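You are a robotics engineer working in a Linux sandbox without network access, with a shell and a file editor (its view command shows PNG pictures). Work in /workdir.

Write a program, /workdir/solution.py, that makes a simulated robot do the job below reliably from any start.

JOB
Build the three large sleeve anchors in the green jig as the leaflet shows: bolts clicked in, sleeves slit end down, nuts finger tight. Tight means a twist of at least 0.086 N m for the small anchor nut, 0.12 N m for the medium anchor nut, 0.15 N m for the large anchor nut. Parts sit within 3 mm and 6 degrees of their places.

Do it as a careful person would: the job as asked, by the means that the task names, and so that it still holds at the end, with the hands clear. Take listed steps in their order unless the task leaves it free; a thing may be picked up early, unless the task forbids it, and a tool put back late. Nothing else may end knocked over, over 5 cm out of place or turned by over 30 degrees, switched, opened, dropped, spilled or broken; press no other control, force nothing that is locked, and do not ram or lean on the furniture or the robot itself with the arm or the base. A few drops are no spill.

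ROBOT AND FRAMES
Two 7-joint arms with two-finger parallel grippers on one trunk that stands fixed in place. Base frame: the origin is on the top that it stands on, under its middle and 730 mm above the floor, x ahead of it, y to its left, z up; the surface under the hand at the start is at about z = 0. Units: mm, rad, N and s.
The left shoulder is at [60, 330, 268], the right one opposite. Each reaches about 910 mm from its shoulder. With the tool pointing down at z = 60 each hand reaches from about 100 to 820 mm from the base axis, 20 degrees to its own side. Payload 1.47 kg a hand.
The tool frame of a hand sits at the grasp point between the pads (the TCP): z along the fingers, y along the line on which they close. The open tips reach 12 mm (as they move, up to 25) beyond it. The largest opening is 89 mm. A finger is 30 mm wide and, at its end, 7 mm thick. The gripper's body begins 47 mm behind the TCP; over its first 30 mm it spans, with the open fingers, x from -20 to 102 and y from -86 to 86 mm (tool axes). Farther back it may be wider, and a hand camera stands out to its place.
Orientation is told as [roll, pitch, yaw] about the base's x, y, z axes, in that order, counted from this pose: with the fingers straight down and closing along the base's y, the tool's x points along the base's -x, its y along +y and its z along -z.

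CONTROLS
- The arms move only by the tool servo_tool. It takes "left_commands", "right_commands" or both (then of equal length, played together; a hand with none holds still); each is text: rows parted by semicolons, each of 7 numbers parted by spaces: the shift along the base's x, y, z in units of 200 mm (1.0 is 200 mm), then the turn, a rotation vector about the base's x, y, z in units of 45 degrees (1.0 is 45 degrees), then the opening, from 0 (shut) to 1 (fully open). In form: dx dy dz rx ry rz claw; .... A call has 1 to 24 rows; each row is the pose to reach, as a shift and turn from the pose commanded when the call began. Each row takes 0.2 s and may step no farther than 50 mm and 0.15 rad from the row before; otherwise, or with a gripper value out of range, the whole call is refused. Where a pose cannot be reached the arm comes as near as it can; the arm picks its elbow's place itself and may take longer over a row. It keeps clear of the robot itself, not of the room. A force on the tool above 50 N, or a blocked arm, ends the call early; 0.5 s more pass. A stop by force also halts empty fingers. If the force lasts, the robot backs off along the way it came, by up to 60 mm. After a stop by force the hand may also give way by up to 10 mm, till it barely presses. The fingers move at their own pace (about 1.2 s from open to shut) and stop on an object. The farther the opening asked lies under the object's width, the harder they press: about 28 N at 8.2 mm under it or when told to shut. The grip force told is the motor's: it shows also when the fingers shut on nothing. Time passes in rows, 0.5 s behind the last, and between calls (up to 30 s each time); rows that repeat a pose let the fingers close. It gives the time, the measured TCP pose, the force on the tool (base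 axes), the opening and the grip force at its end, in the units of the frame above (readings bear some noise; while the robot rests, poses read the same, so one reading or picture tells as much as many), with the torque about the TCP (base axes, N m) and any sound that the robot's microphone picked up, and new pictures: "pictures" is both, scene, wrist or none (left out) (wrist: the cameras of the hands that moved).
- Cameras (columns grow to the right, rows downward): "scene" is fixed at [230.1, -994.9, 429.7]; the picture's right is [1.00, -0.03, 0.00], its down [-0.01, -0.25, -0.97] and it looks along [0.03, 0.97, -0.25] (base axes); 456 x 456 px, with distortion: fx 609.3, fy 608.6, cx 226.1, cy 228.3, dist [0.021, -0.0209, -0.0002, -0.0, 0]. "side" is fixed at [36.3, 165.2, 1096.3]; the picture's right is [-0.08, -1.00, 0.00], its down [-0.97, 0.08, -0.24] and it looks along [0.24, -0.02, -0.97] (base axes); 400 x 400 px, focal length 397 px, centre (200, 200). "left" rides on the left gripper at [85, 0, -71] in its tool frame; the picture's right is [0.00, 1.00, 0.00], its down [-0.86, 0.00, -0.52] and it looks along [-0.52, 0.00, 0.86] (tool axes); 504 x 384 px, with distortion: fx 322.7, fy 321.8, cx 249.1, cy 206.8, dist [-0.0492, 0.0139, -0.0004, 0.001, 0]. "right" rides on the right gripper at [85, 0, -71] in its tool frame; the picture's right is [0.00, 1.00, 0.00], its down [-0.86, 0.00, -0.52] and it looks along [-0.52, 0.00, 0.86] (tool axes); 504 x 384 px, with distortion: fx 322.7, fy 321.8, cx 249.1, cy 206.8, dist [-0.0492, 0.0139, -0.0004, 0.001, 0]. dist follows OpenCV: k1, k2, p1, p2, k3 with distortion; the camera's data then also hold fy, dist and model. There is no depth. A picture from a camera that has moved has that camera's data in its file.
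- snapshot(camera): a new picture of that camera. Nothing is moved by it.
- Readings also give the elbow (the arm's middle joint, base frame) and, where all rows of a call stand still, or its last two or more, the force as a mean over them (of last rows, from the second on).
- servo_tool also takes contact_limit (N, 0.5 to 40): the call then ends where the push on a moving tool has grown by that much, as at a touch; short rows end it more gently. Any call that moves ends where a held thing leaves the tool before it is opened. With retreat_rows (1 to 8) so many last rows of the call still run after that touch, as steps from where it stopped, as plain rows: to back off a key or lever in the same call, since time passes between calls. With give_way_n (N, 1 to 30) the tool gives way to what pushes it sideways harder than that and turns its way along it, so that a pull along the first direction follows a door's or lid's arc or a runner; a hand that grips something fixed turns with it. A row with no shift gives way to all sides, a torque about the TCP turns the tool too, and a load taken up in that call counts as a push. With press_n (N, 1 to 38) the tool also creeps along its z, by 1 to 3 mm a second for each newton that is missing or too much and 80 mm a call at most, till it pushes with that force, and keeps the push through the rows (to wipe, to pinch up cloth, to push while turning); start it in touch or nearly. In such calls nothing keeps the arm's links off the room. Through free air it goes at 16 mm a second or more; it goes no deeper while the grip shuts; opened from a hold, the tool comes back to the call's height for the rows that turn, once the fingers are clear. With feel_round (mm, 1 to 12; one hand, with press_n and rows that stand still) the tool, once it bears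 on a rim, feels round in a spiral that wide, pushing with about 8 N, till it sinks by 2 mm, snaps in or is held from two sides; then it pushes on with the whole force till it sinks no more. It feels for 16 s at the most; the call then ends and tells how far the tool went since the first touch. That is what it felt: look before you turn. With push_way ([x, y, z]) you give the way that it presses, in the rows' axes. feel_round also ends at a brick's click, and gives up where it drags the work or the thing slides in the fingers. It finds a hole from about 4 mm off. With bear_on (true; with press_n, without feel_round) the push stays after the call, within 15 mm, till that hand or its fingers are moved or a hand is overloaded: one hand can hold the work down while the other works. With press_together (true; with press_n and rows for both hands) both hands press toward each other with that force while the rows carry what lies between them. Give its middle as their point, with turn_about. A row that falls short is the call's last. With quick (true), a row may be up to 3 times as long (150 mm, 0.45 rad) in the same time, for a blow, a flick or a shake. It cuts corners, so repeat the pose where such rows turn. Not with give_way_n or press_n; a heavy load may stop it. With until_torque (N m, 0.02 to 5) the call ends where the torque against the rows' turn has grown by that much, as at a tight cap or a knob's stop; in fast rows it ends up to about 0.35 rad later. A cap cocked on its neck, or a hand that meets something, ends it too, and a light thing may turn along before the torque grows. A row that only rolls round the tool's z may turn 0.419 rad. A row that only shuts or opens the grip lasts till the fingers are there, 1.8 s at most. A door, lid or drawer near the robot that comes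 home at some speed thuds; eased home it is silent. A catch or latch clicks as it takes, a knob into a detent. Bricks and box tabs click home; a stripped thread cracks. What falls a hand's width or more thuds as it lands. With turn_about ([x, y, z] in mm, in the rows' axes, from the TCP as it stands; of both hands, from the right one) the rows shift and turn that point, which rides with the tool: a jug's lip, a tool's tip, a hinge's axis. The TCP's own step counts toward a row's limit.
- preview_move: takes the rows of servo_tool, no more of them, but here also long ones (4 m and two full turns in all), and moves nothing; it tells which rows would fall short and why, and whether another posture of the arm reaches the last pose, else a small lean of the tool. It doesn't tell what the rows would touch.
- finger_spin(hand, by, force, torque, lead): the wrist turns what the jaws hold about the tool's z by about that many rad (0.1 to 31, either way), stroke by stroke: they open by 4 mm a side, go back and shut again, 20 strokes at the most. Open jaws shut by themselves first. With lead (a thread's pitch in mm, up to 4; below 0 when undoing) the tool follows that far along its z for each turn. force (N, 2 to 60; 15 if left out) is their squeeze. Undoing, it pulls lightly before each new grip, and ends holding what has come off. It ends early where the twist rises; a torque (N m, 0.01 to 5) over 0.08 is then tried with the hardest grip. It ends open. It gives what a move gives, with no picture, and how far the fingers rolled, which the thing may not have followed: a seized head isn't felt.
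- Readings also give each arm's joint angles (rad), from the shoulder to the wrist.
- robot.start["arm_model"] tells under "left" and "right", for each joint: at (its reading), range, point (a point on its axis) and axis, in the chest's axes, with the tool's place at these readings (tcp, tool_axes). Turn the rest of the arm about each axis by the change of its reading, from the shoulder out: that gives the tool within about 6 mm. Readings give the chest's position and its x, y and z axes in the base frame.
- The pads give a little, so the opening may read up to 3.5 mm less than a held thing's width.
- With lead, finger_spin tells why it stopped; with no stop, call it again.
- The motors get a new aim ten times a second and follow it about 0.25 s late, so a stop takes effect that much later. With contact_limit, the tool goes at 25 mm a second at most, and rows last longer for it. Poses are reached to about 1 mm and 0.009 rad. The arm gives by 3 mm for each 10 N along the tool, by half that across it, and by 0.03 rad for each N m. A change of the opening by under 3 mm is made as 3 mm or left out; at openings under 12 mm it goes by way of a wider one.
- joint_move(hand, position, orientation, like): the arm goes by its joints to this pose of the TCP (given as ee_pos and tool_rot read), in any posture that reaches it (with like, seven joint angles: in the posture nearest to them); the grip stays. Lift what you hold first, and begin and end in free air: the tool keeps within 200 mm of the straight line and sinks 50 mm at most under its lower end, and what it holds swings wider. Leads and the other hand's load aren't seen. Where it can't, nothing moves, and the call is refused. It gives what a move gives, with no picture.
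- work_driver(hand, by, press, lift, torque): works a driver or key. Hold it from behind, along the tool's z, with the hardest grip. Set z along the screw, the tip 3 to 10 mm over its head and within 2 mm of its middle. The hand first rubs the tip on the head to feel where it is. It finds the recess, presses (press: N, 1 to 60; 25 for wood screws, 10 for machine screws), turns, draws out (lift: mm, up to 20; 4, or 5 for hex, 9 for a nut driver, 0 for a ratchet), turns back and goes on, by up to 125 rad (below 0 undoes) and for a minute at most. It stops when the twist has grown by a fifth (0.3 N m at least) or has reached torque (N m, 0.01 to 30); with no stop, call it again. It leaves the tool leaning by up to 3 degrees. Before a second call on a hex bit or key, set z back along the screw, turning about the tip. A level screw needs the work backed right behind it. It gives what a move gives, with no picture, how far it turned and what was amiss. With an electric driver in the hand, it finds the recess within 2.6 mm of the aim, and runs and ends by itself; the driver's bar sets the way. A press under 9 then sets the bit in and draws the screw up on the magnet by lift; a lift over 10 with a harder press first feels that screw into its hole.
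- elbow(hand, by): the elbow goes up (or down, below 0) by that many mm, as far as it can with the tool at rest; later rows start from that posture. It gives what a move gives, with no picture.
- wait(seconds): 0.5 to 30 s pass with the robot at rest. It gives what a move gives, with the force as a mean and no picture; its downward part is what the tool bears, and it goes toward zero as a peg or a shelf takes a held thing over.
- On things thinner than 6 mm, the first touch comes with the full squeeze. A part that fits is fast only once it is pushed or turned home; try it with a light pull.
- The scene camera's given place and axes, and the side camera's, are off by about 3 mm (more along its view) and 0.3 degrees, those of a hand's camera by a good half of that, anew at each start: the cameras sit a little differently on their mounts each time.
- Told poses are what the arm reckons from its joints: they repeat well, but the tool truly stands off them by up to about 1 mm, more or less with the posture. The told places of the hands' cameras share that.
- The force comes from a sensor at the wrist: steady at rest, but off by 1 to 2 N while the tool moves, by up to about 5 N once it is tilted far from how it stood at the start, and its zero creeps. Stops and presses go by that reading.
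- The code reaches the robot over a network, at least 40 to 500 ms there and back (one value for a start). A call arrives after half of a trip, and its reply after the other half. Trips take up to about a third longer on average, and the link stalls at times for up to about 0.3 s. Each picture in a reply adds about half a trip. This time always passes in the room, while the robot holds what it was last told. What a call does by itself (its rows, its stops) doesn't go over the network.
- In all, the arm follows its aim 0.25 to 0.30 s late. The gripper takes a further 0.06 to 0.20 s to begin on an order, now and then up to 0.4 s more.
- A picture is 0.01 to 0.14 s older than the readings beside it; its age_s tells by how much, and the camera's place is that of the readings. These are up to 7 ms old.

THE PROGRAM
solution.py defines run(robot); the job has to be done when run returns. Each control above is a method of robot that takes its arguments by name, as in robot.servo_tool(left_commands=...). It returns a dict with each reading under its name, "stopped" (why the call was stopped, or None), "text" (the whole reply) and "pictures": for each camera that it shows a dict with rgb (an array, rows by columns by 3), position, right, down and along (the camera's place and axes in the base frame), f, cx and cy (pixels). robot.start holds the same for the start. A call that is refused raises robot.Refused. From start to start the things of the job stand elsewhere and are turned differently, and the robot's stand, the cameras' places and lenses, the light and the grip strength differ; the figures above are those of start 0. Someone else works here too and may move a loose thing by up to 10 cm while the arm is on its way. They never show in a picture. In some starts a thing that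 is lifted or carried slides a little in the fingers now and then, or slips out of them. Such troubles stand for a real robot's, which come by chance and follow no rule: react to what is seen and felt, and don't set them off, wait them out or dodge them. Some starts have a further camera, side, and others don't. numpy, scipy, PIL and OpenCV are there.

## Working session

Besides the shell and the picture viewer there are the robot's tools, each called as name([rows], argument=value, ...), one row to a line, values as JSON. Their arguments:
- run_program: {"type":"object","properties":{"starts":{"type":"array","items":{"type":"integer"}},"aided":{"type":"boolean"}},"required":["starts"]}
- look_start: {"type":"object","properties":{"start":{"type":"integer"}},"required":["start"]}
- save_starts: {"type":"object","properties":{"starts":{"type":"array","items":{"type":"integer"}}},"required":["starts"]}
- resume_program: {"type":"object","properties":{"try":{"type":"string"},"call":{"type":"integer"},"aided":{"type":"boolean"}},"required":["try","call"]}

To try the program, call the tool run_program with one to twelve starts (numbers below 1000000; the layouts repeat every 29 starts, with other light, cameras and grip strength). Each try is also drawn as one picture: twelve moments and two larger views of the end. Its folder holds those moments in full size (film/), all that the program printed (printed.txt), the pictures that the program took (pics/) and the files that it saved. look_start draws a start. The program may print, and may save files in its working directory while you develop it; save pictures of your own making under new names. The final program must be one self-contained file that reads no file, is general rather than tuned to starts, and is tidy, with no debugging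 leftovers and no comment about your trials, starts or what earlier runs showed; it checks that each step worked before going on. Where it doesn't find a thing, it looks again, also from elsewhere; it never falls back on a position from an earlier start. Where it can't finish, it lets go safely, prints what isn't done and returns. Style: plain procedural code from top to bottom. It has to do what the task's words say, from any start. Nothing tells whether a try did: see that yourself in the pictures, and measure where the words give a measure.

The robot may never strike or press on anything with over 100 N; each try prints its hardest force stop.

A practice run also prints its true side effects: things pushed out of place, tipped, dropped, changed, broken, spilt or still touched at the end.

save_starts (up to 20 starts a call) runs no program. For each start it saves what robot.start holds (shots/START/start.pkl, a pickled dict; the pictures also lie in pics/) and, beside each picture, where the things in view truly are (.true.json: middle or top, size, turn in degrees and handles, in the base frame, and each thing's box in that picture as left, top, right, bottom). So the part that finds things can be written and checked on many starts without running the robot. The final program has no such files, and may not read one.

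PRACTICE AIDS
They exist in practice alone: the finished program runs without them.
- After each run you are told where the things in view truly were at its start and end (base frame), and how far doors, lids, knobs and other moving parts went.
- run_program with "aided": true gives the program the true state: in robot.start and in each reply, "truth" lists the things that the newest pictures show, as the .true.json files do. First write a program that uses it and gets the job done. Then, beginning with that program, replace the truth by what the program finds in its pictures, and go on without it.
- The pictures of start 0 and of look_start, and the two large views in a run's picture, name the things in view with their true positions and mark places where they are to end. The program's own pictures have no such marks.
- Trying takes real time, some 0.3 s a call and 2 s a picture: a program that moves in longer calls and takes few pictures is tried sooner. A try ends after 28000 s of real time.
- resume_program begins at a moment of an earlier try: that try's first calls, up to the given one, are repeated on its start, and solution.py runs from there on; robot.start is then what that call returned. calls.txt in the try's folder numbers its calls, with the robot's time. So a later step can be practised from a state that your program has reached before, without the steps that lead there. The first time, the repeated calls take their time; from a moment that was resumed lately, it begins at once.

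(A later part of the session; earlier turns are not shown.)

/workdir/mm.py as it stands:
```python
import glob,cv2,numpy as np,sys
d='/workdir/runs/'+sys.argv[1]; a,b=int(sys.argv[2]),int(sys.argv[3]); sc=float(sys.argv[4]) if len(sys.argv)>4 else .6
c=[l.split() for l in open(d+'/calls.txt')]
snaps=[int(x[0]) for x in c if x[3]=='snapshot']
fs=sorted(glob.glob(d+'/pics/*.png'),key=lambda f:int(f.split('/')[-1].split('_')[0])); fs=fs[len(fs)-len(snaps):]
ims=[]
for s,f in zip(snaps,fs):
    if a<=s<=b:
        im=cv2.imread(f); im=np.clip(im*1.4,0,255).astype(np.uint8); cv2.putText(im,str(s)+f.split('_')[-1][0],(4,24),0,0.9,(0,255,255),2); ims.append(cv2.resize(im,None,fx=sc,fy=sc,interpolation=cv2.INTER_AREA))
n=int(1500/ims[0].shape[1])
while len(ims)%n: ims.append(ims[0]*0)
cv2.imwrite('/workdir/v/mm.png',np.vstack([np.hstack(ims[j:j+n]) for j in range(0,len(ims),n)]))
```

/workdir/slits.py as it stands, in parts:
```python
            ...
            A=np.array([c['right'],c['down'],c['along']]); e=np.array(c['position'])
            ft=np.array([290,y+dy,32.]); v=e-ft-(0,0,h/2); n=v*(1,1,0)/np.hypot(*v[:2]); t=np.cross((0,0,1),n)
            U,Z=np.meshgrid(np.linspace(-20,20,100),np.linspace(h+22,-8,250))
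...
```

```bash
cd /workdir && sed -i 's/ft=np.array(\[290,/ft=np.array([240 if st%29==22 else 290,/' slits.py && python3 slits.py 044 157 20 158 -80 159 -80 160 320 161 320 162 220 163 20 164 20 165 20 167 170; wc -c runs/044_start*/printed.txt; cat seq.py; python3 seq.py 044; grep finger_spin runs/044_start157/calls.txt | cut -c1-260
```

```text
0 runs/044_start157/printed.txt
0 runs/044_start158/printed.txt
0 runs/044_start159/printed.txt
0 runs/044_start160/printed.txt
0 runs/044_start161/printed.txt
0 runs/044_start162/printed.txt
0 runs/044_start163/printed.txt
0 runs/044_start164/printed.txt
0 runs/044_start165/printed.txt
0 runs/044_start167/printed.txt
0 total
import sys,glob,re
for d in sorted(glob.glob(f'/workdir/runs/{sys.argv[1]}_*')):
    c=[l.split() for l in open(d+'/calls.txt')]
    s=''.join({'servo_tool':'s','joint_move':'j','snapshot':'P','finger_spin':'F'}.get(x[3],'?') for x in c)
    sv=[(m.start()+1,m.group().count('P')) for m in re.finditer(r'(j+P){6,}',s)]
    print(d[-12:],'surveys(call,pics)',sv,'pics',s.count('P'),'spins',[len(m.group().replace('s','')) for m in re.finditer(r'F(sF)*',s)])
044_start157 surveys(call,pics) [(3, 24)] pics 78 spins [4, 4, 2]
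044_start158 surveys(call,pics) [(3, 24), (356, 14)] pics 109 spins [2, 4, 4]
044_start159 surveys(call,pics) [(3, 24), (212, 12), (239, 16)] pics 124 spins [2, 4, 4]
044_start160 surveys(call,pics) [(3, 24), (155, 14), (425, 28), (537, 14), (568, 16), (618, 14)] pics 178 spins [2, 4, 4]
044_start161 surveys(call,pics) [(3, 24), (348, 28)] pics 116 spins [2, 4, 4]
044_start162 surveys(call,pics) [(3, 24)] pics 94 spins [2, 4, 4]
044_start163 surveys(call,pics) [(3, 24)] pics 87 spins [2, 4, 4]
044_start164 surveys(call,pics) [(3, 24)] pics 86 spins [2, 4, 4]
044_start165 surveys(call,pics) [(3, 24)] pics 84 spins [2, 4, 4]
044_start167 surveys(call,pics) [(3, 24)] pics 81 spins [2, 4, 4]
325 669.7 s finger_spin
327 722.7 s finger_spin
329 773.9 s finger_spin
331 799.3 s finger_spin
360 890.8 s finger_spin
362 941.2 s finger_spin
364 990.3 s finger_spin
366 1013.8 s finger_spin
392 1097.3 s finger_spin
394 1147.8 s finger_spin
```

View /workdir/v/slits.png

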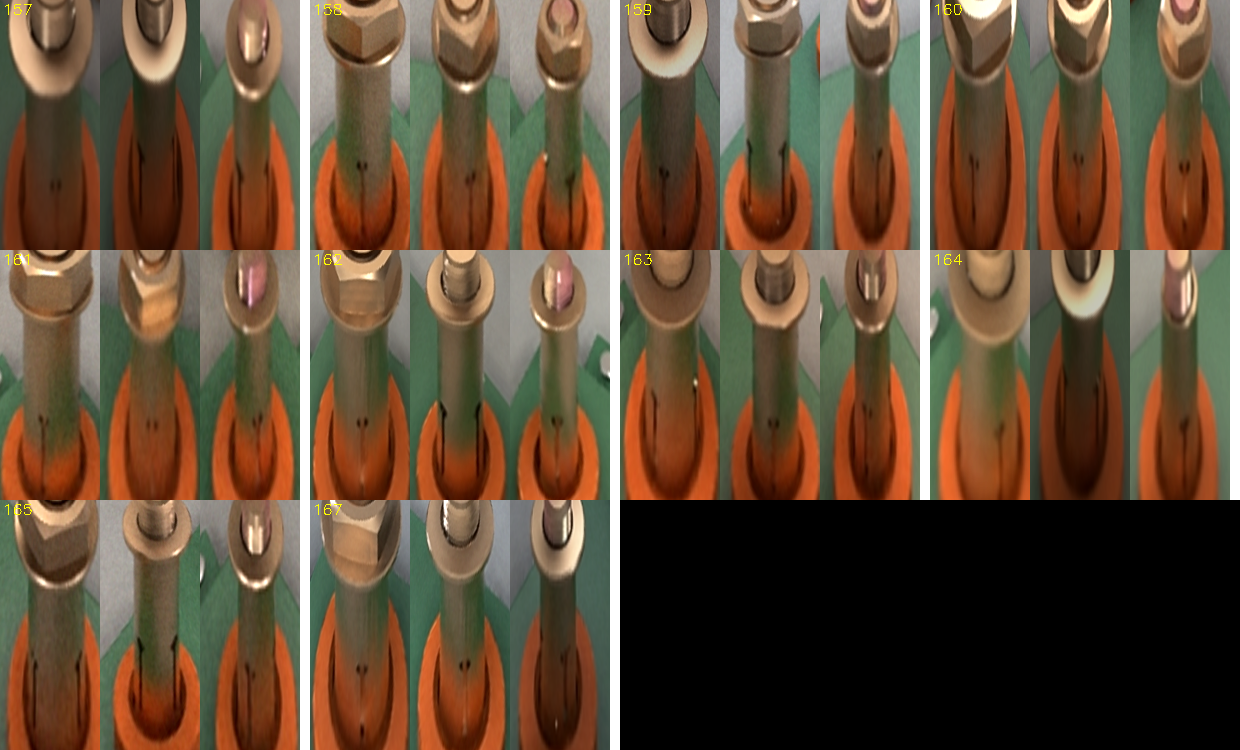

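```bash
cd /workdir && grep -h "^spun" runs/043_start*/log.txt | grep -v None | sed -E 's/^spun \[[^]]*\] //' | cut -c1-200 | sort | uniq -c | sort -rn | head -32; grep -h "finger" runs/043_start150/log.txt | sed -n 4p | cut -c1-700; python3 mm.py 044_start160 395 700 0.33
```

```text
     30 the twist at the wrist rose to the torque asked for
  #411 finger l {'by': 12.0, 'lead': 2.0, 'torque': 0.2} t 1132.2 [289.8, 219.7, 135.1] [0.011, 0.002, 0.606] F [-0.3, 0.4, 0.1] T [-0.09, -0.05, -0.01] w 36.5 0.1 fingers rolled: 12.008 strokes: 5
```

View /workdir/v/mm.png

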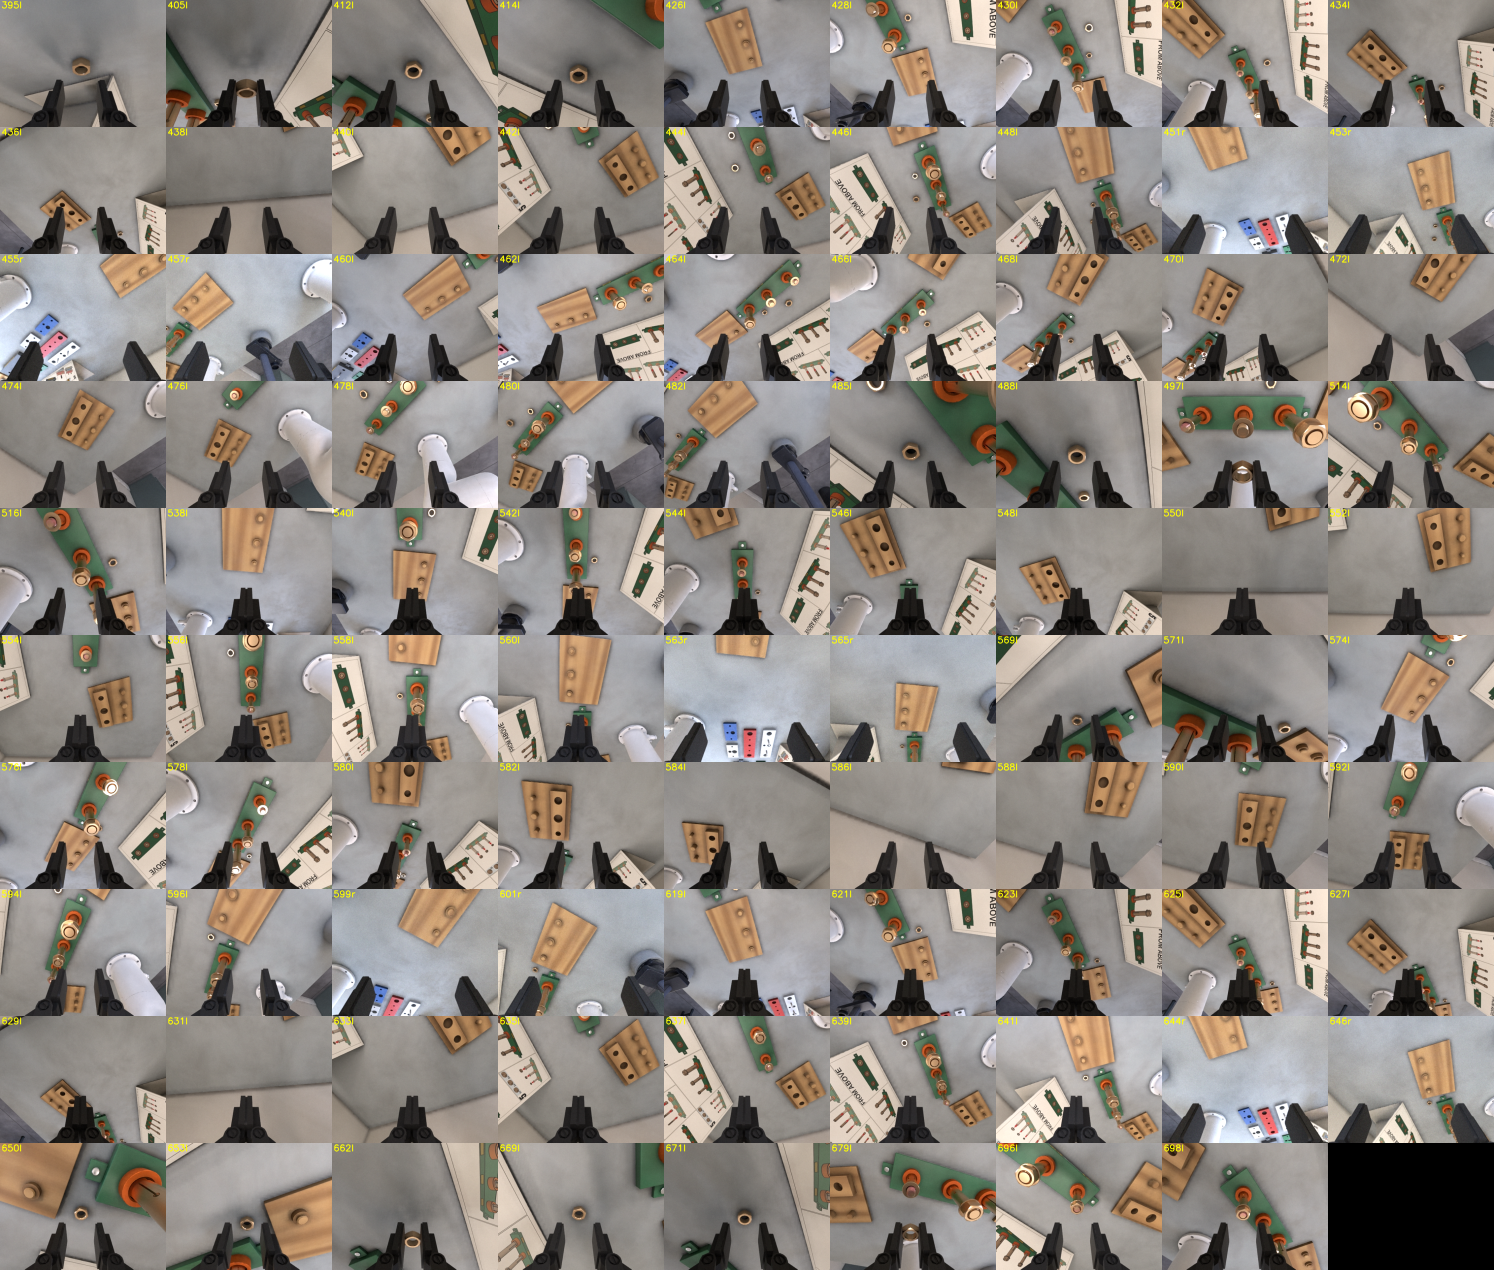

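```bash
cd /workdir && i=0; for a in "044_start160 135 162" "044_start158 335 364" "044_start159 180 220" "044_start161 328 356"; do python3 mm.py $a 0.42; cp v/mm.png v/mm$i.png; i=$((i+1)); done; python3 - <<'E'
import cv2,numpy as np
cv2.imwrite('v/mm.png',np.vstack([cv2.imread(f'v/mm{i}.png') for i in range(4)]))
E
for a in "160 138,157" "158 338,358" "159 190,214" "161 330,350"; do set -- $a; echo "$1: $(sed -n $2p runs/044_start$1/calls.txt | awk '{printf "%s:%s ",$1,substr($4,1,2)}')"; done
```

```text
160: 138:se 139:se 140:se 141:se 142:se 143:jo 144:sn 145:jo 146:sn 147:se 148:se 149:se 150:se 151:se 152:se 153:se 154:se 155:jo 156:sn 157:jo 
158: 338:se 339:se 340:sn 341:jo 342:sn 343:se 344:jo 345:sn 346:jo 347:sn 348:se 349:se 350:se 351:se 352:se 353:se 354:se 355:se 356:jo 357:sn 358:jo 
159: 190:se 191:se 192:se 193:se 194:se 195:se 196:sn 197:jo 198:sn 199:se 200:jo 201:sn 202:jo 203:sn 204:se 205:se 206:se 207:se 208:se 209:se 210:se 211:se 212:jo 213:sn 214:jo 
161: 330:sn 331:se 332:jo 333:sn 334:jo 335:jo 336:jo 337:sn 338:se 339:se 340:se 341:se 342:se 343:se 344:jo 345:jo 346:se 347:se 348:jo 349:sn 350:jo 
```

View /workdir/v/mm.png

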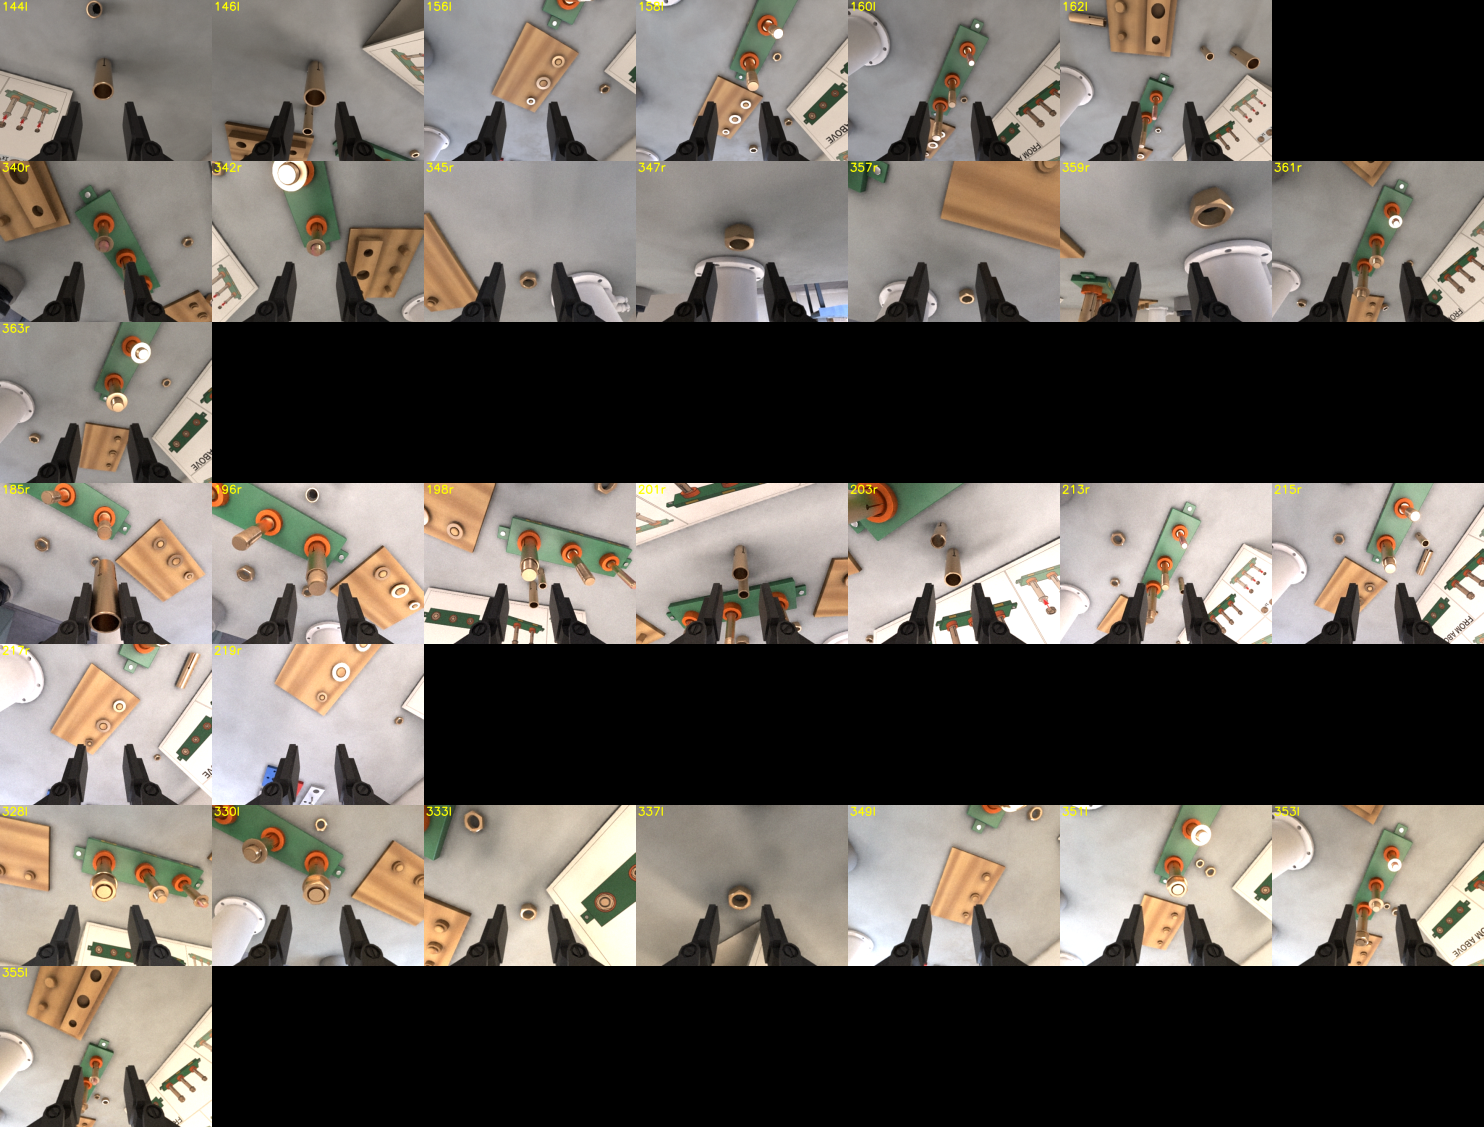

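run_program(starts=[169,170,171,172,174,175,176,177,178,195])

```text
start 169: the program ran to its end; ended at 1227 s after 448 calls; force stops 0; side effects: none; picture: runs/045_start169/film.png
truly, at the start (base frame, mm): small slit sleeve middle [387.0, 200.0, 29.0], turned 121.0 degrees; small anchor washer middle [345.0, -426.0, 19.0], turned -90.0 degrees; medium slit sleeve middle [388.0, 18.0, 35.0], turned -35.0 degrees; medium anchor washer middle [345.0, -294.0, 19.0], turned -90.0 degrees; large slit sleeve middle [112.0, -36.0, 41.0], turned 129.0 degrees; large anchor washer middle [345.0, -360.0, 19.0], turned -90.0 degrees; small cone bolt middle [282.0, 134.0, 54.0], turned -55.0 degrees; small anchor nut middle [278.0, -437.0, 14.0], turned 57.0 degrees; medium cone bolt middle [218.0, 224.0, 62.0], turned -55.0 degrees; medium anchor nut middle [180.0, -529.0, 6.0], turned -36.0 degrees; large cone bolt middle [250.0, 179.0, 69.0], turned -55.0 degrees; large anchor nut middle [374.0, -189.0, 8.0], turned 35.0 degrees; sleeve anchor leaflet middle [554.0, -28.0, 133.0], turned -97.0 degrees; nut and washer board middle [310.0, -360.0, 11.0], turned -90.0 degrees; bolt and sleeve board middle [221.0, 159.0, 15.0], turned -55.0 degrees
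truly, at the end (base frame, mm): small slit sleeve middle [290.0, 5.0, 61.0], turned 76.0 degrees; small anchor washer middle [290.0, 6.0, 92.0], turned -15.0 degrees; medium slit sleeve middle [290.0, -80.0, 67.0], turned -34.0 degrees; medium anchor washer middle [290.0, -80.0, 104.0], turned -45.0 degrees; large slit sleeve middle [290.0, -164.0, 73.0], turned 160.0 degrees; large anchor washer middle [290.0, -165.0, 116.0], turned -60.0 degrees; small cone bolt middle [290.0, 5.0, 59.0], turned -55.0 degrees; small anchor nut middle [290.0, 5.0, 98.0], turned 164.0 degrees; medium cone bolt middle [290.0, -80.0, 67.0], turned -9.0 degrees; medium anchor nut middle [290.0, -80.0, 111.0], turned 46.0 degrees; large cone bolt middle [290.0, -165.0, 74.0], turned -92.0 degrees; large anchor nut middle [290.0, -165.0, 125.0], turned 107.0 degrees

start 170: the program ran to its end; ended at 1349 s after 421 calls; force stops 0; side effects: none; picture: runs/045_start170/film.png
truly, at the start (base frame, mm): small slit sleeve middle [306.0, 122.0, 29.0], turned -175.0 degrees; small anchor washer middle [325.0, -262.0, 19.0], turned -89.0 degrees; medium slit sleeve middle [133.0, 46.0, 35.0], turned -48.0 degrees; medium anchor washer middle [324.0, -130.0, 19.0], turned -89.0 degrees; large slit sleeve middle [66.0, 212.0, 41.0], turned -33.0 degrees; large anchor washer middle [325.0, -196.0, 19.0], turned -89.0 degrees; small cone bolt middle [323.0, 320.0, 54.0], turned -85.0 degrees; small anchor nut middle [357.0, -18.0, 5.0], turned 60.0 degrees; medium cone bolt middle [312.0, 429.0, 62.0], turned -85.0 degrees; medium anchor nut middle [166.0, -100.0, 6.0], turned 42.0 degrees; large cone bolt middle [317.0, 375.0, 69.0], turned -85.0 degrees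; large anchor nut middle [182.0, -375.0, 8.0], turned 27.0 degrees; sleeve anchor leaflet middle [533.0, 7.0, 133.0], turned -92.0 degrees; nut and washer board middle [290.0, -196.0, 11.0], turned -89.0 degrees; bolt and sleeve board middle [283.0, 371.0, 15.0], turned -85.0 degrees
truly, at the end (base frame, mm): small slit sleeve middle [240.0, 155.0, 61.0], turned -130.0 degrees; small anchor washer middle [240.0, 156.0, 92.0], turned -30.0 degrees; medium slit sleeve middle [240.0, 70.0, 67.0], turned -108.0 degrees; medium anchor washer middle [240.0, 71.0, 104.0], turned -60.0 degrees; large slit sleeve middle [240.0, -15.0, 73.0], turned -63.0 degrees; large anchor washer middle [240.0, -14.0, 116.0], turned -60.0 degrees; small cone bolt middle [240.0, 155.0, 59.0], turned -129.0 degrees; small anchor nut middle [240.0, 155.0, 98.0], turned 117.0 degrees; medium cone bolt middle [240.0, 70.0, 67.0], turned -160.0 degrees; medium anchor nut middle [240.0, 70.0, 111.0], turned 123.0 degrees; large cone bolt middle [240.0, -15.0, 74.0], turned -161.0 degrees; large anchor nut middle [240.0, -15.0, 125.0], turned 64.0 degrees

start 171: the program ran to its end; ended at 1289 s after 423 calls; force stops 0; side effects: none; picture: runs/045_start171/film.png
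truly, at the start (base frame, mm): small slit sleeve middle [163.0, 253.0, 29.0], turned 138.0 degrees; small anchor washer middle [310.0, -474.0, 19.0], turned -91.0 degrees; medium slit sleeve middle [302.0, 214.0, 44.0], turned -153.0 degrees; medium anchor washer middle [311.0, -342.0, 19.0], turned -91.0 degrees; large slit sleeve middle [413.0, 196.0, 41.0], turned 10.0 degrees; large anchor washer middle [310.0, -408.0, 19.0], turned -91.0 degrees; small cone bolt middle [345.0, 145.0, 54.0], turned -90.0 degrees; small anchor nut middle [465.0, -339.0, 5.0], turned -150.0 degrees; medium cone bolt middle [345.0, 255.0, 62.0], turned -90.0 degrees; medium anchor nut middle [105.0, -230.0, 6.0], turned 179.0 degrees; large cone bolt middle [345.0, 200.0, 69.0], turned -90.0 degrees; large anchor nut middle [407.0, -123.0, 8.0], turned 139.0 degrees; sleeve anchor leaflet middle [557.0, 31.0, 133.0], turned -86.0 degrees; bolt and sleeve board middle [310.0, 200.0, 15.0], turned -90.0 degrees; nut and washer board middle [275.0, -408.0, 11.0], turned -91.0 degrees
truly, at the end (base frame, mm): small slit sleeve middle [290.0, 5.0, 61.0], turned -178.0 degrees; small anchor washer middle [290.0, 5.0, 92.0], turned -11.0 degrees; medium slit sleeve middle [290.0, -80.0, 67.0], turned 171.0 degrees; medium anchor washer middle [291.0, -80.0, 104.0], turned -46.0 degrees; large slit sleeve middle [290.0, -165.0, 73.0], turned 103.0 degrees; large anchor washer middle [291.0, -165.0, 116.0], turned -45.0 degrees; small cone bolt middle [290.0, 5.0, 59.0], turned -120.0 degrees; small anchor nut middle [290.0, 5.0, 98.0], turned -59.0 degrees; medium cone bolt middle [290.0, -80.0, 67.0], turned -135.0 degrees; medium anchor nut middle [290.0, -80.0, 111.0], turned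 123.0 degrees; large cone bolt middle [290.0, -165.0, 74.0], turned -136.0 degrees; large anchor nut middle [290.0, -165.0, 125.0], turned 107.0 degrees

start 172: the program ran to its end; ended at 1237 s after 438 calls; force stops 0; side effects: none; picture: runs/045_start172/film.png
truly, at the start (base frame, mm): small slit sleeve middle [100.0, 671.0, 29.0], turned -33.0 degrees; small anchor washer middle [241.0, -12.0, 19.0], turned -79.0 degrees; medium slit sleeve middle [358.0, 293.0, 35.0], turned 150.0 degrees; medium anchor washer middle [215.0, 118.0, 19.0], turned -79.0 degrees; large slit sleeve middle [402.0, 496.0, 41.0], turned -30.0 degrees; large anchor washer middle [228.0, 53.0, 19.0], turned -79.0 degrees; small cone bolt middle [377.0, 578.0, 54.0], turned -85.0 degrees; small anchor nut middle [403.0, 282.0, 5.0], turned -175.0 degrees; medium cone bolt middle [368.0, 688.0, 62.0], turned -85.0 degrees; medium anchor nut middle [224.0, 354.0, 6.0], turned 160.0 degrees; large cone bolt middle [373.0, 633.0, 69.0], turned -85.0 degrees; large anchor nut middle [151.0, 157.0, 13.0], turned 33.0 degrees; nut and washer board middle [193.0, 46.0, 11.0], turned -79.0 degrees; sleeve anchor leaflet middle [576.0, 396.0, 133.0], turned -80.0 degrees; bolt and sleeve board middle [338.0, 630.0, 15.0], turned -85.0 degrees
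truly, at the end (base frame, mm): small slit sleeve middle [290.0, 405.0, 61.0], turned -149.0 degrees; small anchor washer middle [290.0, 405.0, 92.0], turned -158.0 degrees; medium slit sleeve middle [290.0, 320.0, 67.0], turned 105.0 degrees; medium anchor washer middle [290.0, 321.0, 104.0], turned -18.0 degrees; large slit sleeve middle [290.0, 235.0, 73.0], turned -104.0 degrees; large anchor washer middle [290.0, 235.0, 116.0], turned -34.0 degrees; small cone bolt middle [290.0, 405.0, 59.0], turned -114.0 degrees; small anchor nut middle [290.0, 405.0, 98.0], turned -100.0 degrees; medium cone bolt middle [290.0, 320.0, 67.0], turned -129.0 degrees; medium anchor nut middle [290.0, 320.0, 111.0], turned -147.0 degrees; large cone bolt middle [290.0, 235.0, 74.0], turned -138.0 degrees; large anchor nut middle [290.0, 235.0, 125.0], turned -119.0 degrees

start 174: the program ran to its end; ended at 1327 s after 444 calls; force stops 0; side effects: none; picture: runs/045_start174/film.png
truly, at the start (base frame, mm): small slit sleeve middle [268.0, 355.0, 29.0], turned -162.0 degrees; small anchor washer middle [316.0, -128.0, 19.0], turned -91.0 degrees; medium slit sleeve middle [407.0, 329.0, 35.0], turned 20.0 degrees; medium anchor washer middle [319.0, 4.0, 19.0], turned -91.0 degrees; large slit sleeve middle [442.0, 209.0, 41.0], turned 33.0 degrees; large anchor washer middle [318.0, -62.0, 19.0], turned -91.0 degrees; small cone bolt middle [232.0, 468.0, 54.0], turned -69.0 degrees; small anchor nut middle [375.0, 285.0, 5.0], turned -15.0 degrees; medium cone bolt middle [193.0, 570.0, 62.0], turned -69.0 degrees; medium anchor nut middle [271.0, -155.0, 15.0], turned 85.0 degrees; large cone bolt middle [213.0, 519.0, 69.0], turned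 -69.0 degrees; large anchor nut middle [206.0, -83.0, 15.0], turned 90.0 degrees; nut and washer board middle [283.0, -62.0, 11.0], turned -91.0 degrees; sleeve anchor leaflet middle [586.0, 272.0, 133.0], turned -88.0 degrees; bolt and sleeve board middle [180.0, 507.0, 15.0], turned -69.0 degrees
truly, at the end (base frame, mm): small slit sleeve middle [290.0, 305.0, 61.0], turned -118.0 degrees; small anchor washer middle [290.0, 304.0, 92.0], turned -32.0 degrees; medium slit sleeve middle [290.0, 220.0, 67.0], turned -12.0 degrees; medium anchor washer middle [290.0, 220.0, 104.0], turned -75.0 degrees; large slit sleeve middle [290.0, 135.0, 73.0], turned 33.0 degrees; large anchor washer middle [290.0, 135.0, 116.0], turned -76.0 degrees; small cone bolt middle [290.0, 305.0, 59.0], turned -114.0 degrees; small anchor nut middle [290.0, 305.0, 98.0], turned -3.0 degrees; medium cone bolt middle [290.0, 220.0, 67.0], turned -156.0 degrees; medium anchor nut middle [290.0, 220.0, 111.0], turned 107.0 degrees; large cone bolt middle [290.0, 135.0, 74.0], turned -174.0 degrees; large anchor nut middle [290.0, 135.0, 125.0], turned -148.0 degrees

start 175: the program ran to its end; ended at 1156 s after 419 calls; force stops 0; side effects: none; picture: runs/045_start175/film.png
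truly, at the start (base frame, mm): small slit sleeve middle [366.0, 354.0, 29.0], turned -35.0 degrees; small anchor washer middle [203.0, -19.0, 19.0], turned -99.0 degrees; medium slit sleeve middle [188.0, 393.0, 35.0], turned 90.0 degrees; medium anchor washer middle [224.0, 111.0, 19.0], turned -99.0 degrees; large slit sleeve middle [362.0, 447.0, 41.0], turned 149.0 degrees; large anchor washer middle [214.0, 46.0, 19.0], turned -99.0 degrees; small cone bolt middle [214.0, 567.0, 54.0], turned -117.0 degrees; small anchor nut middle [389.0, 297.0, 5.0], turned -120.0 degrees; medium cone bolt middle [265.0, 664.0, 62.0], turned -117.0 degrees; medium anchor nut middle [198.0, 263.0, 6.0], turned 61.0 degrees; large cone bolt middle [239.0, 615.0, 69.0], turned -117.0 degrees; large anchor nut middle [406.0, 168.0, 8.0], turned -129.0 degrees; nut and washer board middle [179.0, 51.0, 11.0], turned -99.0 degrees; bolt and sleeve board middle [208.0, 632.0, 15.0], turned -117.0 degrees; sleeve anchor leaflet middle [580.0, 394.0, 133.0], turned -89.0 degrees
truly, at the end (base frame, mm): small slit sleeve middle [290.0, 405.0, 61.0], turned -6.0 degrees; small anchor washer middle [290.0, 405.0, 92.0], turned -9.0 degrees; medium slit sleeve middle [290.0, 320.0, 67.0], turned 75.0 degrees; medium anchor washer middle [290.0, 320.0, 104.0], turned -40.0 degrees; large slit sleeve middle [289.0, 235.0, 73.0], turned 119.0 degrees; large anchor washer middle [290.0, 235.0, 116.0], turned -61.0 degrees; small cone bolt middle [290.0, 405.0, 59.0], turned -159.0 degrees; small anchor nut middle [290.0, 405.0, 98.0], turned -50.0 degrees; medium cone bolt middle [290.0, 320.0, 67.0], turned -170.0 degrees; medium anchor nut middle [290.0, 320.0, 111.0], turned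 30.0 degrees; large cone bolt middle [290.0, 235.0, 74.0], turned 168.0 degrees; large anchor nut middle [290.0, 235.0, 125.0], turned 60.0 degrees

start 176: the program ran to its end; ended at 1228 s after 443 calls; force stops 0; side effects: none; picture: runs/045_start176/film.png
truly, at the start (base frame, mm): small slit sleeve middle [97.0, 189.0, 29.0], turned 144.0 degrees; small anchor washer middle [263.0, -444.0, 19.0], turned -94.0 degrees; medium slit sleeve middle [188.0, 282.0, 35.0], turned -31.0 degrees; medium anchor washer middle [273.0, -312.0, 19.0], turned -94.0 degrees; large slit sleeve middle [190.0, 16.0, 41.0], turned -128.0 degrees; large anchor washer middle [268.0, -378.0, 19.0], turned -94.0 degrees; small cone bolt middle [344.0, 133.0, 54.0], turned -93.0 degrees; small anchor nut middle [150.0, -535.0, 5.0], turned 98.0 degrees; medium cone bolt middle [349.0, 243.0, 62.0], turned -93.0 degrees; medium anchor nut middle [228.0, -259.0, 11.0], turned -90.0 degrees; large cone bolt middle [346.0, 188.0, 69.0], turned -93.0 degrees; large anchor nut middle [174.0, -79.0, 8.0], turned 6.0 degrees; sleeve anchor leaflet middle [518.0, 51.0, 133.0], turned -87.0 degrees; bolt and sleeve board middle [311.0, 190.0, 15.0], turned -93.0 degrees; nut and washer board middle [233.0, -375.0, 11.0], turned -94.0 degrees
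truly, at the end (base frame, mm): small slit sleeve middle [290.0, 5.0, 61.0], turned 108.0 degrees; small anchor washer middle [289.0, 5.0, 92.0], turned -35.0 degrees; medium slit sleeve middle [290.0, -80.0, 67.0], turned -1.0 degrees; medium anchor washer middle [290.0, -79.0, 104.0], turned -50.0 degrees; large slit sleeve middle [290.0, -164.0, 73.0], turned -173.0 degrees; large anchor washer middle [290.0, -165.0, 116.0], turned -48.0 degrees; small cone bolt middle [290.0, 5.0, 59.0], turned -122.0 degrees; small anchor nut middle [290.0, 5.0, 98.0], turned -121.0 degrees; medium cone bolt middle [290.0, -80.0, 67.0], turned -138.0 degrees; medium anchor nut middle [290.0, -80.0, 111.0], turned -57.0 degrees; large cone bolt middle [290.0, -165.0, 74.0], turned -138.0 degrees; large anchor nut middle [290.0, -165.0, 125.0], turned 107.0 degrees

start 177: the program ran to its end; ended at 1400 s after 472 calls; force stops 0; side effects: none; picture: runs/045_start177/film.png
truly, at the start (base frame, mm): small slit sleeve middle [341.0, 368.0, 29.0], turned 144.0 degrees; small anchor washer middle [354.0, -398.0, 19.0], turned -60.0 degrees; medium slit sleeve middle [190.0, 234.0, 35.0], turned -21.0 degrees; medium anchor washer middle [288.0, -284.0, 19.0], turned -60.0 degrees; large slit sleeve middle [390.0, 433.0, 41.0], turned -74.0 degrees; large anchor washer middle [321.0, -341.0, 19.0], turned -60.0 degrees; small cone bolt middle [350.0, 185.0, 54.0], turned -93.0 degrees; small anchor nut middle [215.0, -31.0, 5.0], turned 14.0 degrees; medium cone bolt middle [356.0, 294.0, 62.0], turned -93.0 degrees; medium anchor nut middle [208.0, -82.0, 6.0], turned 22.0 degrees; large cone bolt middle [353.0, 239.0, 69.0], turned -93.0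 degrees; large anchor nut middle [393.0, -127.0, 8.0], turned -167.0 degrees; sleeve anchor leaflet middle [578.0, -81.0, 133.0], turned -87.0 degrees; bolt and sleeve board middle [318.0, 242.0, 15.0], turned -93.0 degrees; nut and washer board middle [291.0, -359.0, 11.0], turned -60.0 degrees
truly, at the end (base frame, mm): small slit sleeve middle [290.0, 55.0, 61.0], turned 84.0 degrees; small anchor washer middle [290.0, 55.0, 92.0], turned 15.0 degrees; medium slit sleeve middle [290.0, -30.0, 67.0], turned -51.0 degrees; medium anchor washer middle [291.0, -30.0, 104.0], turned -30.0 degrees; large slit sleeve middle [290.0, -115.0, 73.0], turned -149.0 degrees; large anchor washer middle [290.0, -114.0, 116.0], turned -15.0 degrees; small cone bolt middle [290.0, 55.0, 59.0], turned -106.0 degrees; small anchor nut middle [290.0, 55.0, 98.0], turned 179.0 degrees; medium cone bolt middle [290.0, -30.0, 67.0], turned -145.0 degrees; medium anchor nut middle [290.0, -30.0, 111.0], turned -117.0 degrees; large cone bolt middle [290.0, -115.0, 74.0], turned -139.0 degrees; large anchor nut middle [290.0, -115.0, 125.0], turned 1.0 degrees

start 178: the program ran to its end; ended at 1354 s after 425 calls; force stops 0; side effects: none; picture: runs/045_start178/film.png
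truly, at the start (base frame, mm): small slit sleeve middle [208.0, 332.0, 29.0], turned 133.0 degrees; small anchor washer middle [187.0, -52.0, 19.0], turned -110.0 degrees; medium slit sleeve middle [183.0, 285.0, 35.0], turned -21.0 degrees; medium anchor washer middle [233.0, 72.0, 19.0], turned -110.0 degrees; large slit sleeve middle [449.0, 597.0, 41.0], turned -159.0 degrees; large anchor washer middle [210.0, 10.0, 19.0], turned -110.0 degrees; small cone bolt middle [221.0, 567.0, 54.0], turned -88.0 degrees; small anchor nut middle [350.0, 56.0, 5.0], turned -76.0 degrees; medium cone bolt middle [217.0, 677.0, 62.0], turned -88.0 degrees; medium anchor nut middle [177.0, 96.0, 15.0], turned 142.0 degrees; large cone bolt middle [219.0, 622.0, 69.0], turned -88.0 degrees; large anchor nut middle [198.0, 197.0, 8.0], turned 28.0 degrees; bolt and sleeve board middle [184.0, 620.0, 15.0], turned -88.0 degrees; sleeve anchor leaflet middle [550.0, 325.0, 133.0], turned -95.0 degrees; nut and washer board middle [177.0, 22.0, 11.0], turned -110.0 degrees
truly, at the end (base frame, mm): small slit sleeve middle [290.0, 405.0, 61.0], turned 136.0 degrees; small anchor washer middle [289.0, 406.0, 92.0], turned -6.0 degrees; medium slit sleeve middle [290.0, 320.0, 67.0], turned -4.0 degrees; medium anchor washer middle [290.0, 320.0, 104.0], turned -50.0 degrees; large slit sleeve middle [290.0, 236.0, 73.0], turned 151.0 degrees; large anchor washer middle [290.0, 234.0, 116.0], turned -63.0 degrees; small cone bolt middle [290.0, 405.0, 59.0], turned -133.0 degrees; small anchor nut middle [290.0, 405.0, 98.0], turned 20.0 degrees; medium cone bolt middle [290.0, 320.0, 67.0], turned -141.0 degrees; medium anchor nut middle [290.0, 320.0, 111.0], turned -163.0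 degrees; large cone bolt middle [290.0, 235.0, 74.0], turned -161.0 degrees; large anchor nut middle [290.0, 235.0, 125.0], turned -87.0 degrees

start 195: the program ran to its end; ended at 1172 s after 426 calls; force stops 0; side effects: none; picture: runs/045_start195/film.png
truly, at the start (base frame, mm): small slit sleeve middle [162.0, 200.0, 29.0], turned -100.0 degrees; small anchor washer middle [231.0, -358.0, 19.0], turned -89.0 degrees; medium slit sleeve middle [519.0, 310.0, 35.0], turned 176.0 degrees; medium anchor washer middle [227.0, -226.0, 19.0], turned -89.0 degrees; large slit sleeve middle [242.0, 191.0, 50.0], turned 167.0 degrees; large anchor washer middle [229.0, -292.0, 19.0], turned -89.0 degrees; small cone bolt middle [345.0, 195.0, 54.0], turned -90.0 degrees; small anchor nut middle [170.0, -85.0, 5.0], turned 137.0 degrees; medium cone bolt middle [345.0, 305.0, 62.0], turned -90.0 degrees; medium anchor nut middle [478.0, -329.0, 6.0], turned 163.0 degrees; large cone bolt middle [345.0, 250.0, 69.0], turned -90.0 degrees; large anchor nut middle [380.0, 14.0, 8.0], turned -141.0 degrees; sleeve anchor leaflet middle [537.0, -74.0, 133.0], turned -95.0 degrees; bolt and sleeve board middle [310.0, 250.0, 15.0], turned -90.0 degrees; nut and washer board middle [194.0, -292.0, 11.0], turned -89.0 degrees
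truly, at the end (base frame, mm): small slit sleeve middle [290.0, 55.0, 61.0], turned -99.0 degrees; small anchor washer middle [290.0, 55.0, 92.0], turned -14.0 degrees; medium slit sleeve middle [290.0, -30.0, 67.0], turned 116.0 degrees; medium anchor washer middle [290.0, -30.0, 104.0], turned -148.0 degrees; large slit sleeve middle [291.0, -115.0, 73.0], turned 136.0 degrees; large anchor washer middle [290.0, -114.0, 116.0], turned -60.0 degrees; small cone bolt middle [290.0, 55.0, 59.0], turned -103.0 degrees; small anchor nut middle [290.0, 55.0, 98.0], turned 164.0 degrees; medium cone bolt middle [290.0, -30.0, 67.0], turned -150.0 degrees; medium anchor nut middle [290.0, -30.0, 111.0], turned 8.0 degrees; large cone bolt middle [290.0, -115.0, 74.0], turned -136.0 degrees; large anchor nut middle [290.0, -115.0, 125.0], turned -59.0 degrees
```

```bash
cd /workdir && sed -i 's/st%29==22/st%29 in (22,25)/' slits.py && python3 slits.py 045 169 -80 170 70 171 -80 172 320 174 220 175 320 176 -80 177 -30 178 320 195 -30; cat runs/045_start*/printed.txt | wc -c; python3 seq.py 045; md5sum solution.py final_b.py runs/045_start195/solution.py; grep -n "#" solution.py | grep -v -- "-----"
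```

```text
0
045_start169 surveys(call,pics) [(3, 24), (67, 12)] pics 93 spins [2, 4, 4]
045_start170 surveys(call,pics) [(3, 24)] pics 82 spins [2, 4, 4]
045_start171 surveys(call,pics) [(3, 24)] pics 81 spins [2, 4, 4]
045_start172 surveys(call,pics) [(3, 24)] pics 83 spins [4, 4, 2]
045_start174 surveys(call,pics) [(3, 24), (329, 16)] pics 97 spins [4, 4, 2]
045_start175 surveys(call,pics) [(3, 24)] pics 80 spins [2, 4, 4]
045_start176 surveys(call,pics) [(3, 24)] pics 83 spins [2, 4, 4]
045_start177 surveys(call,pics) [(3, 24)] pics 88 spins [2, 4, 4]
045_start178 surveys(call,pics) [(3, 24)] pics 82 spins [2, 4, 4]
045_start195 surveys(call,pics) [(3, 24)] pics 84 spins [2, 4, 4]
c43fde60c3b60e2a74f189011eaf2802  solution.py
c43fde60c3b60e2a74f189011eaf2802  final_b.py
c43fde60c3b60e2a74f189011eaf2802  runs/045_start195/solution.py
338:            fold = 0.02 + 0.22 * np.sin(joints[4]) ** 2  # a rolled forearm meets the upper arm sooner
1278:        if p[2] - tip_reach(part["width"]) > top_of(part) - 3:  # a flat washer: the tips have to touch what it lies on
```

View /workdir/v/slits.png

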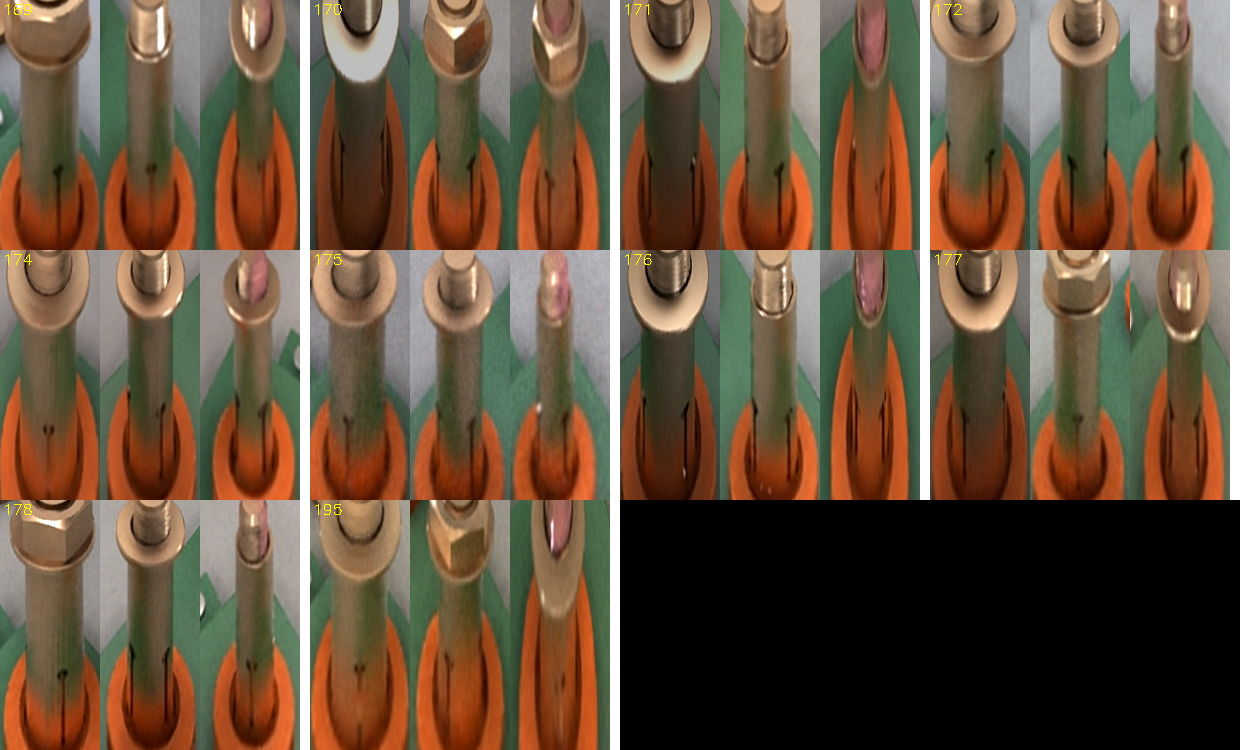

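```bash
cd /workdir && i=0; for a in "045_start169 52 74" "045_start174 312 336"; do python3 mm.py $a 0.42; cp v/mm.png v/mm$i.png; i=$((i+1)); done; python3 - <<'E'
import cv2,numpy as np
cv2.imwrite('v/mm.png',np.vstack([cv2.imread(f'v/mm{i}.png') for i in range(2)]))
E
for a in "169 50,69" "174 310,331"; do set -- $a; echo "$1: $(sed -n $2p runs/045_start$1/calls.txt | awk '{printf "%s:%s ",$1,substr($4,1,2)}')"; done
```

```text
169: 50:sn 51:jo 52:sn 53:jo 54:se 55:jo 56:sn 57:jo 58:sn 59:se 60:se 61:se 62:se 63:se 64:se 65:se 66:se 67:jo 68:sn 69:jo 
174: 310:se 311:se 312:se 313:se 314:se 315:se 316:fi 317:se 318:fi 319:se 320:fi 321:se 322:fi 323:se 324:se 325:sn 326:jo 327:sn 328:se 329:jo 330:jo 331:sn 
```

View /workdir/v/mm.png

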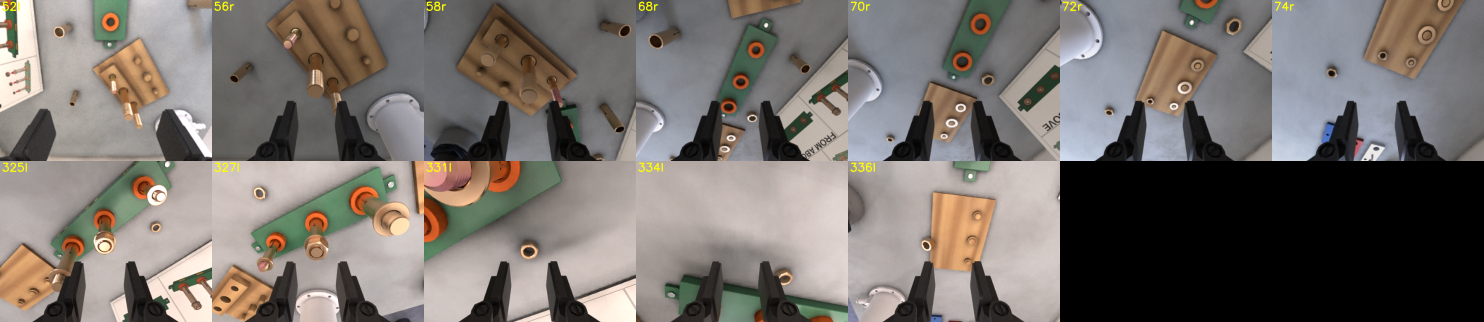

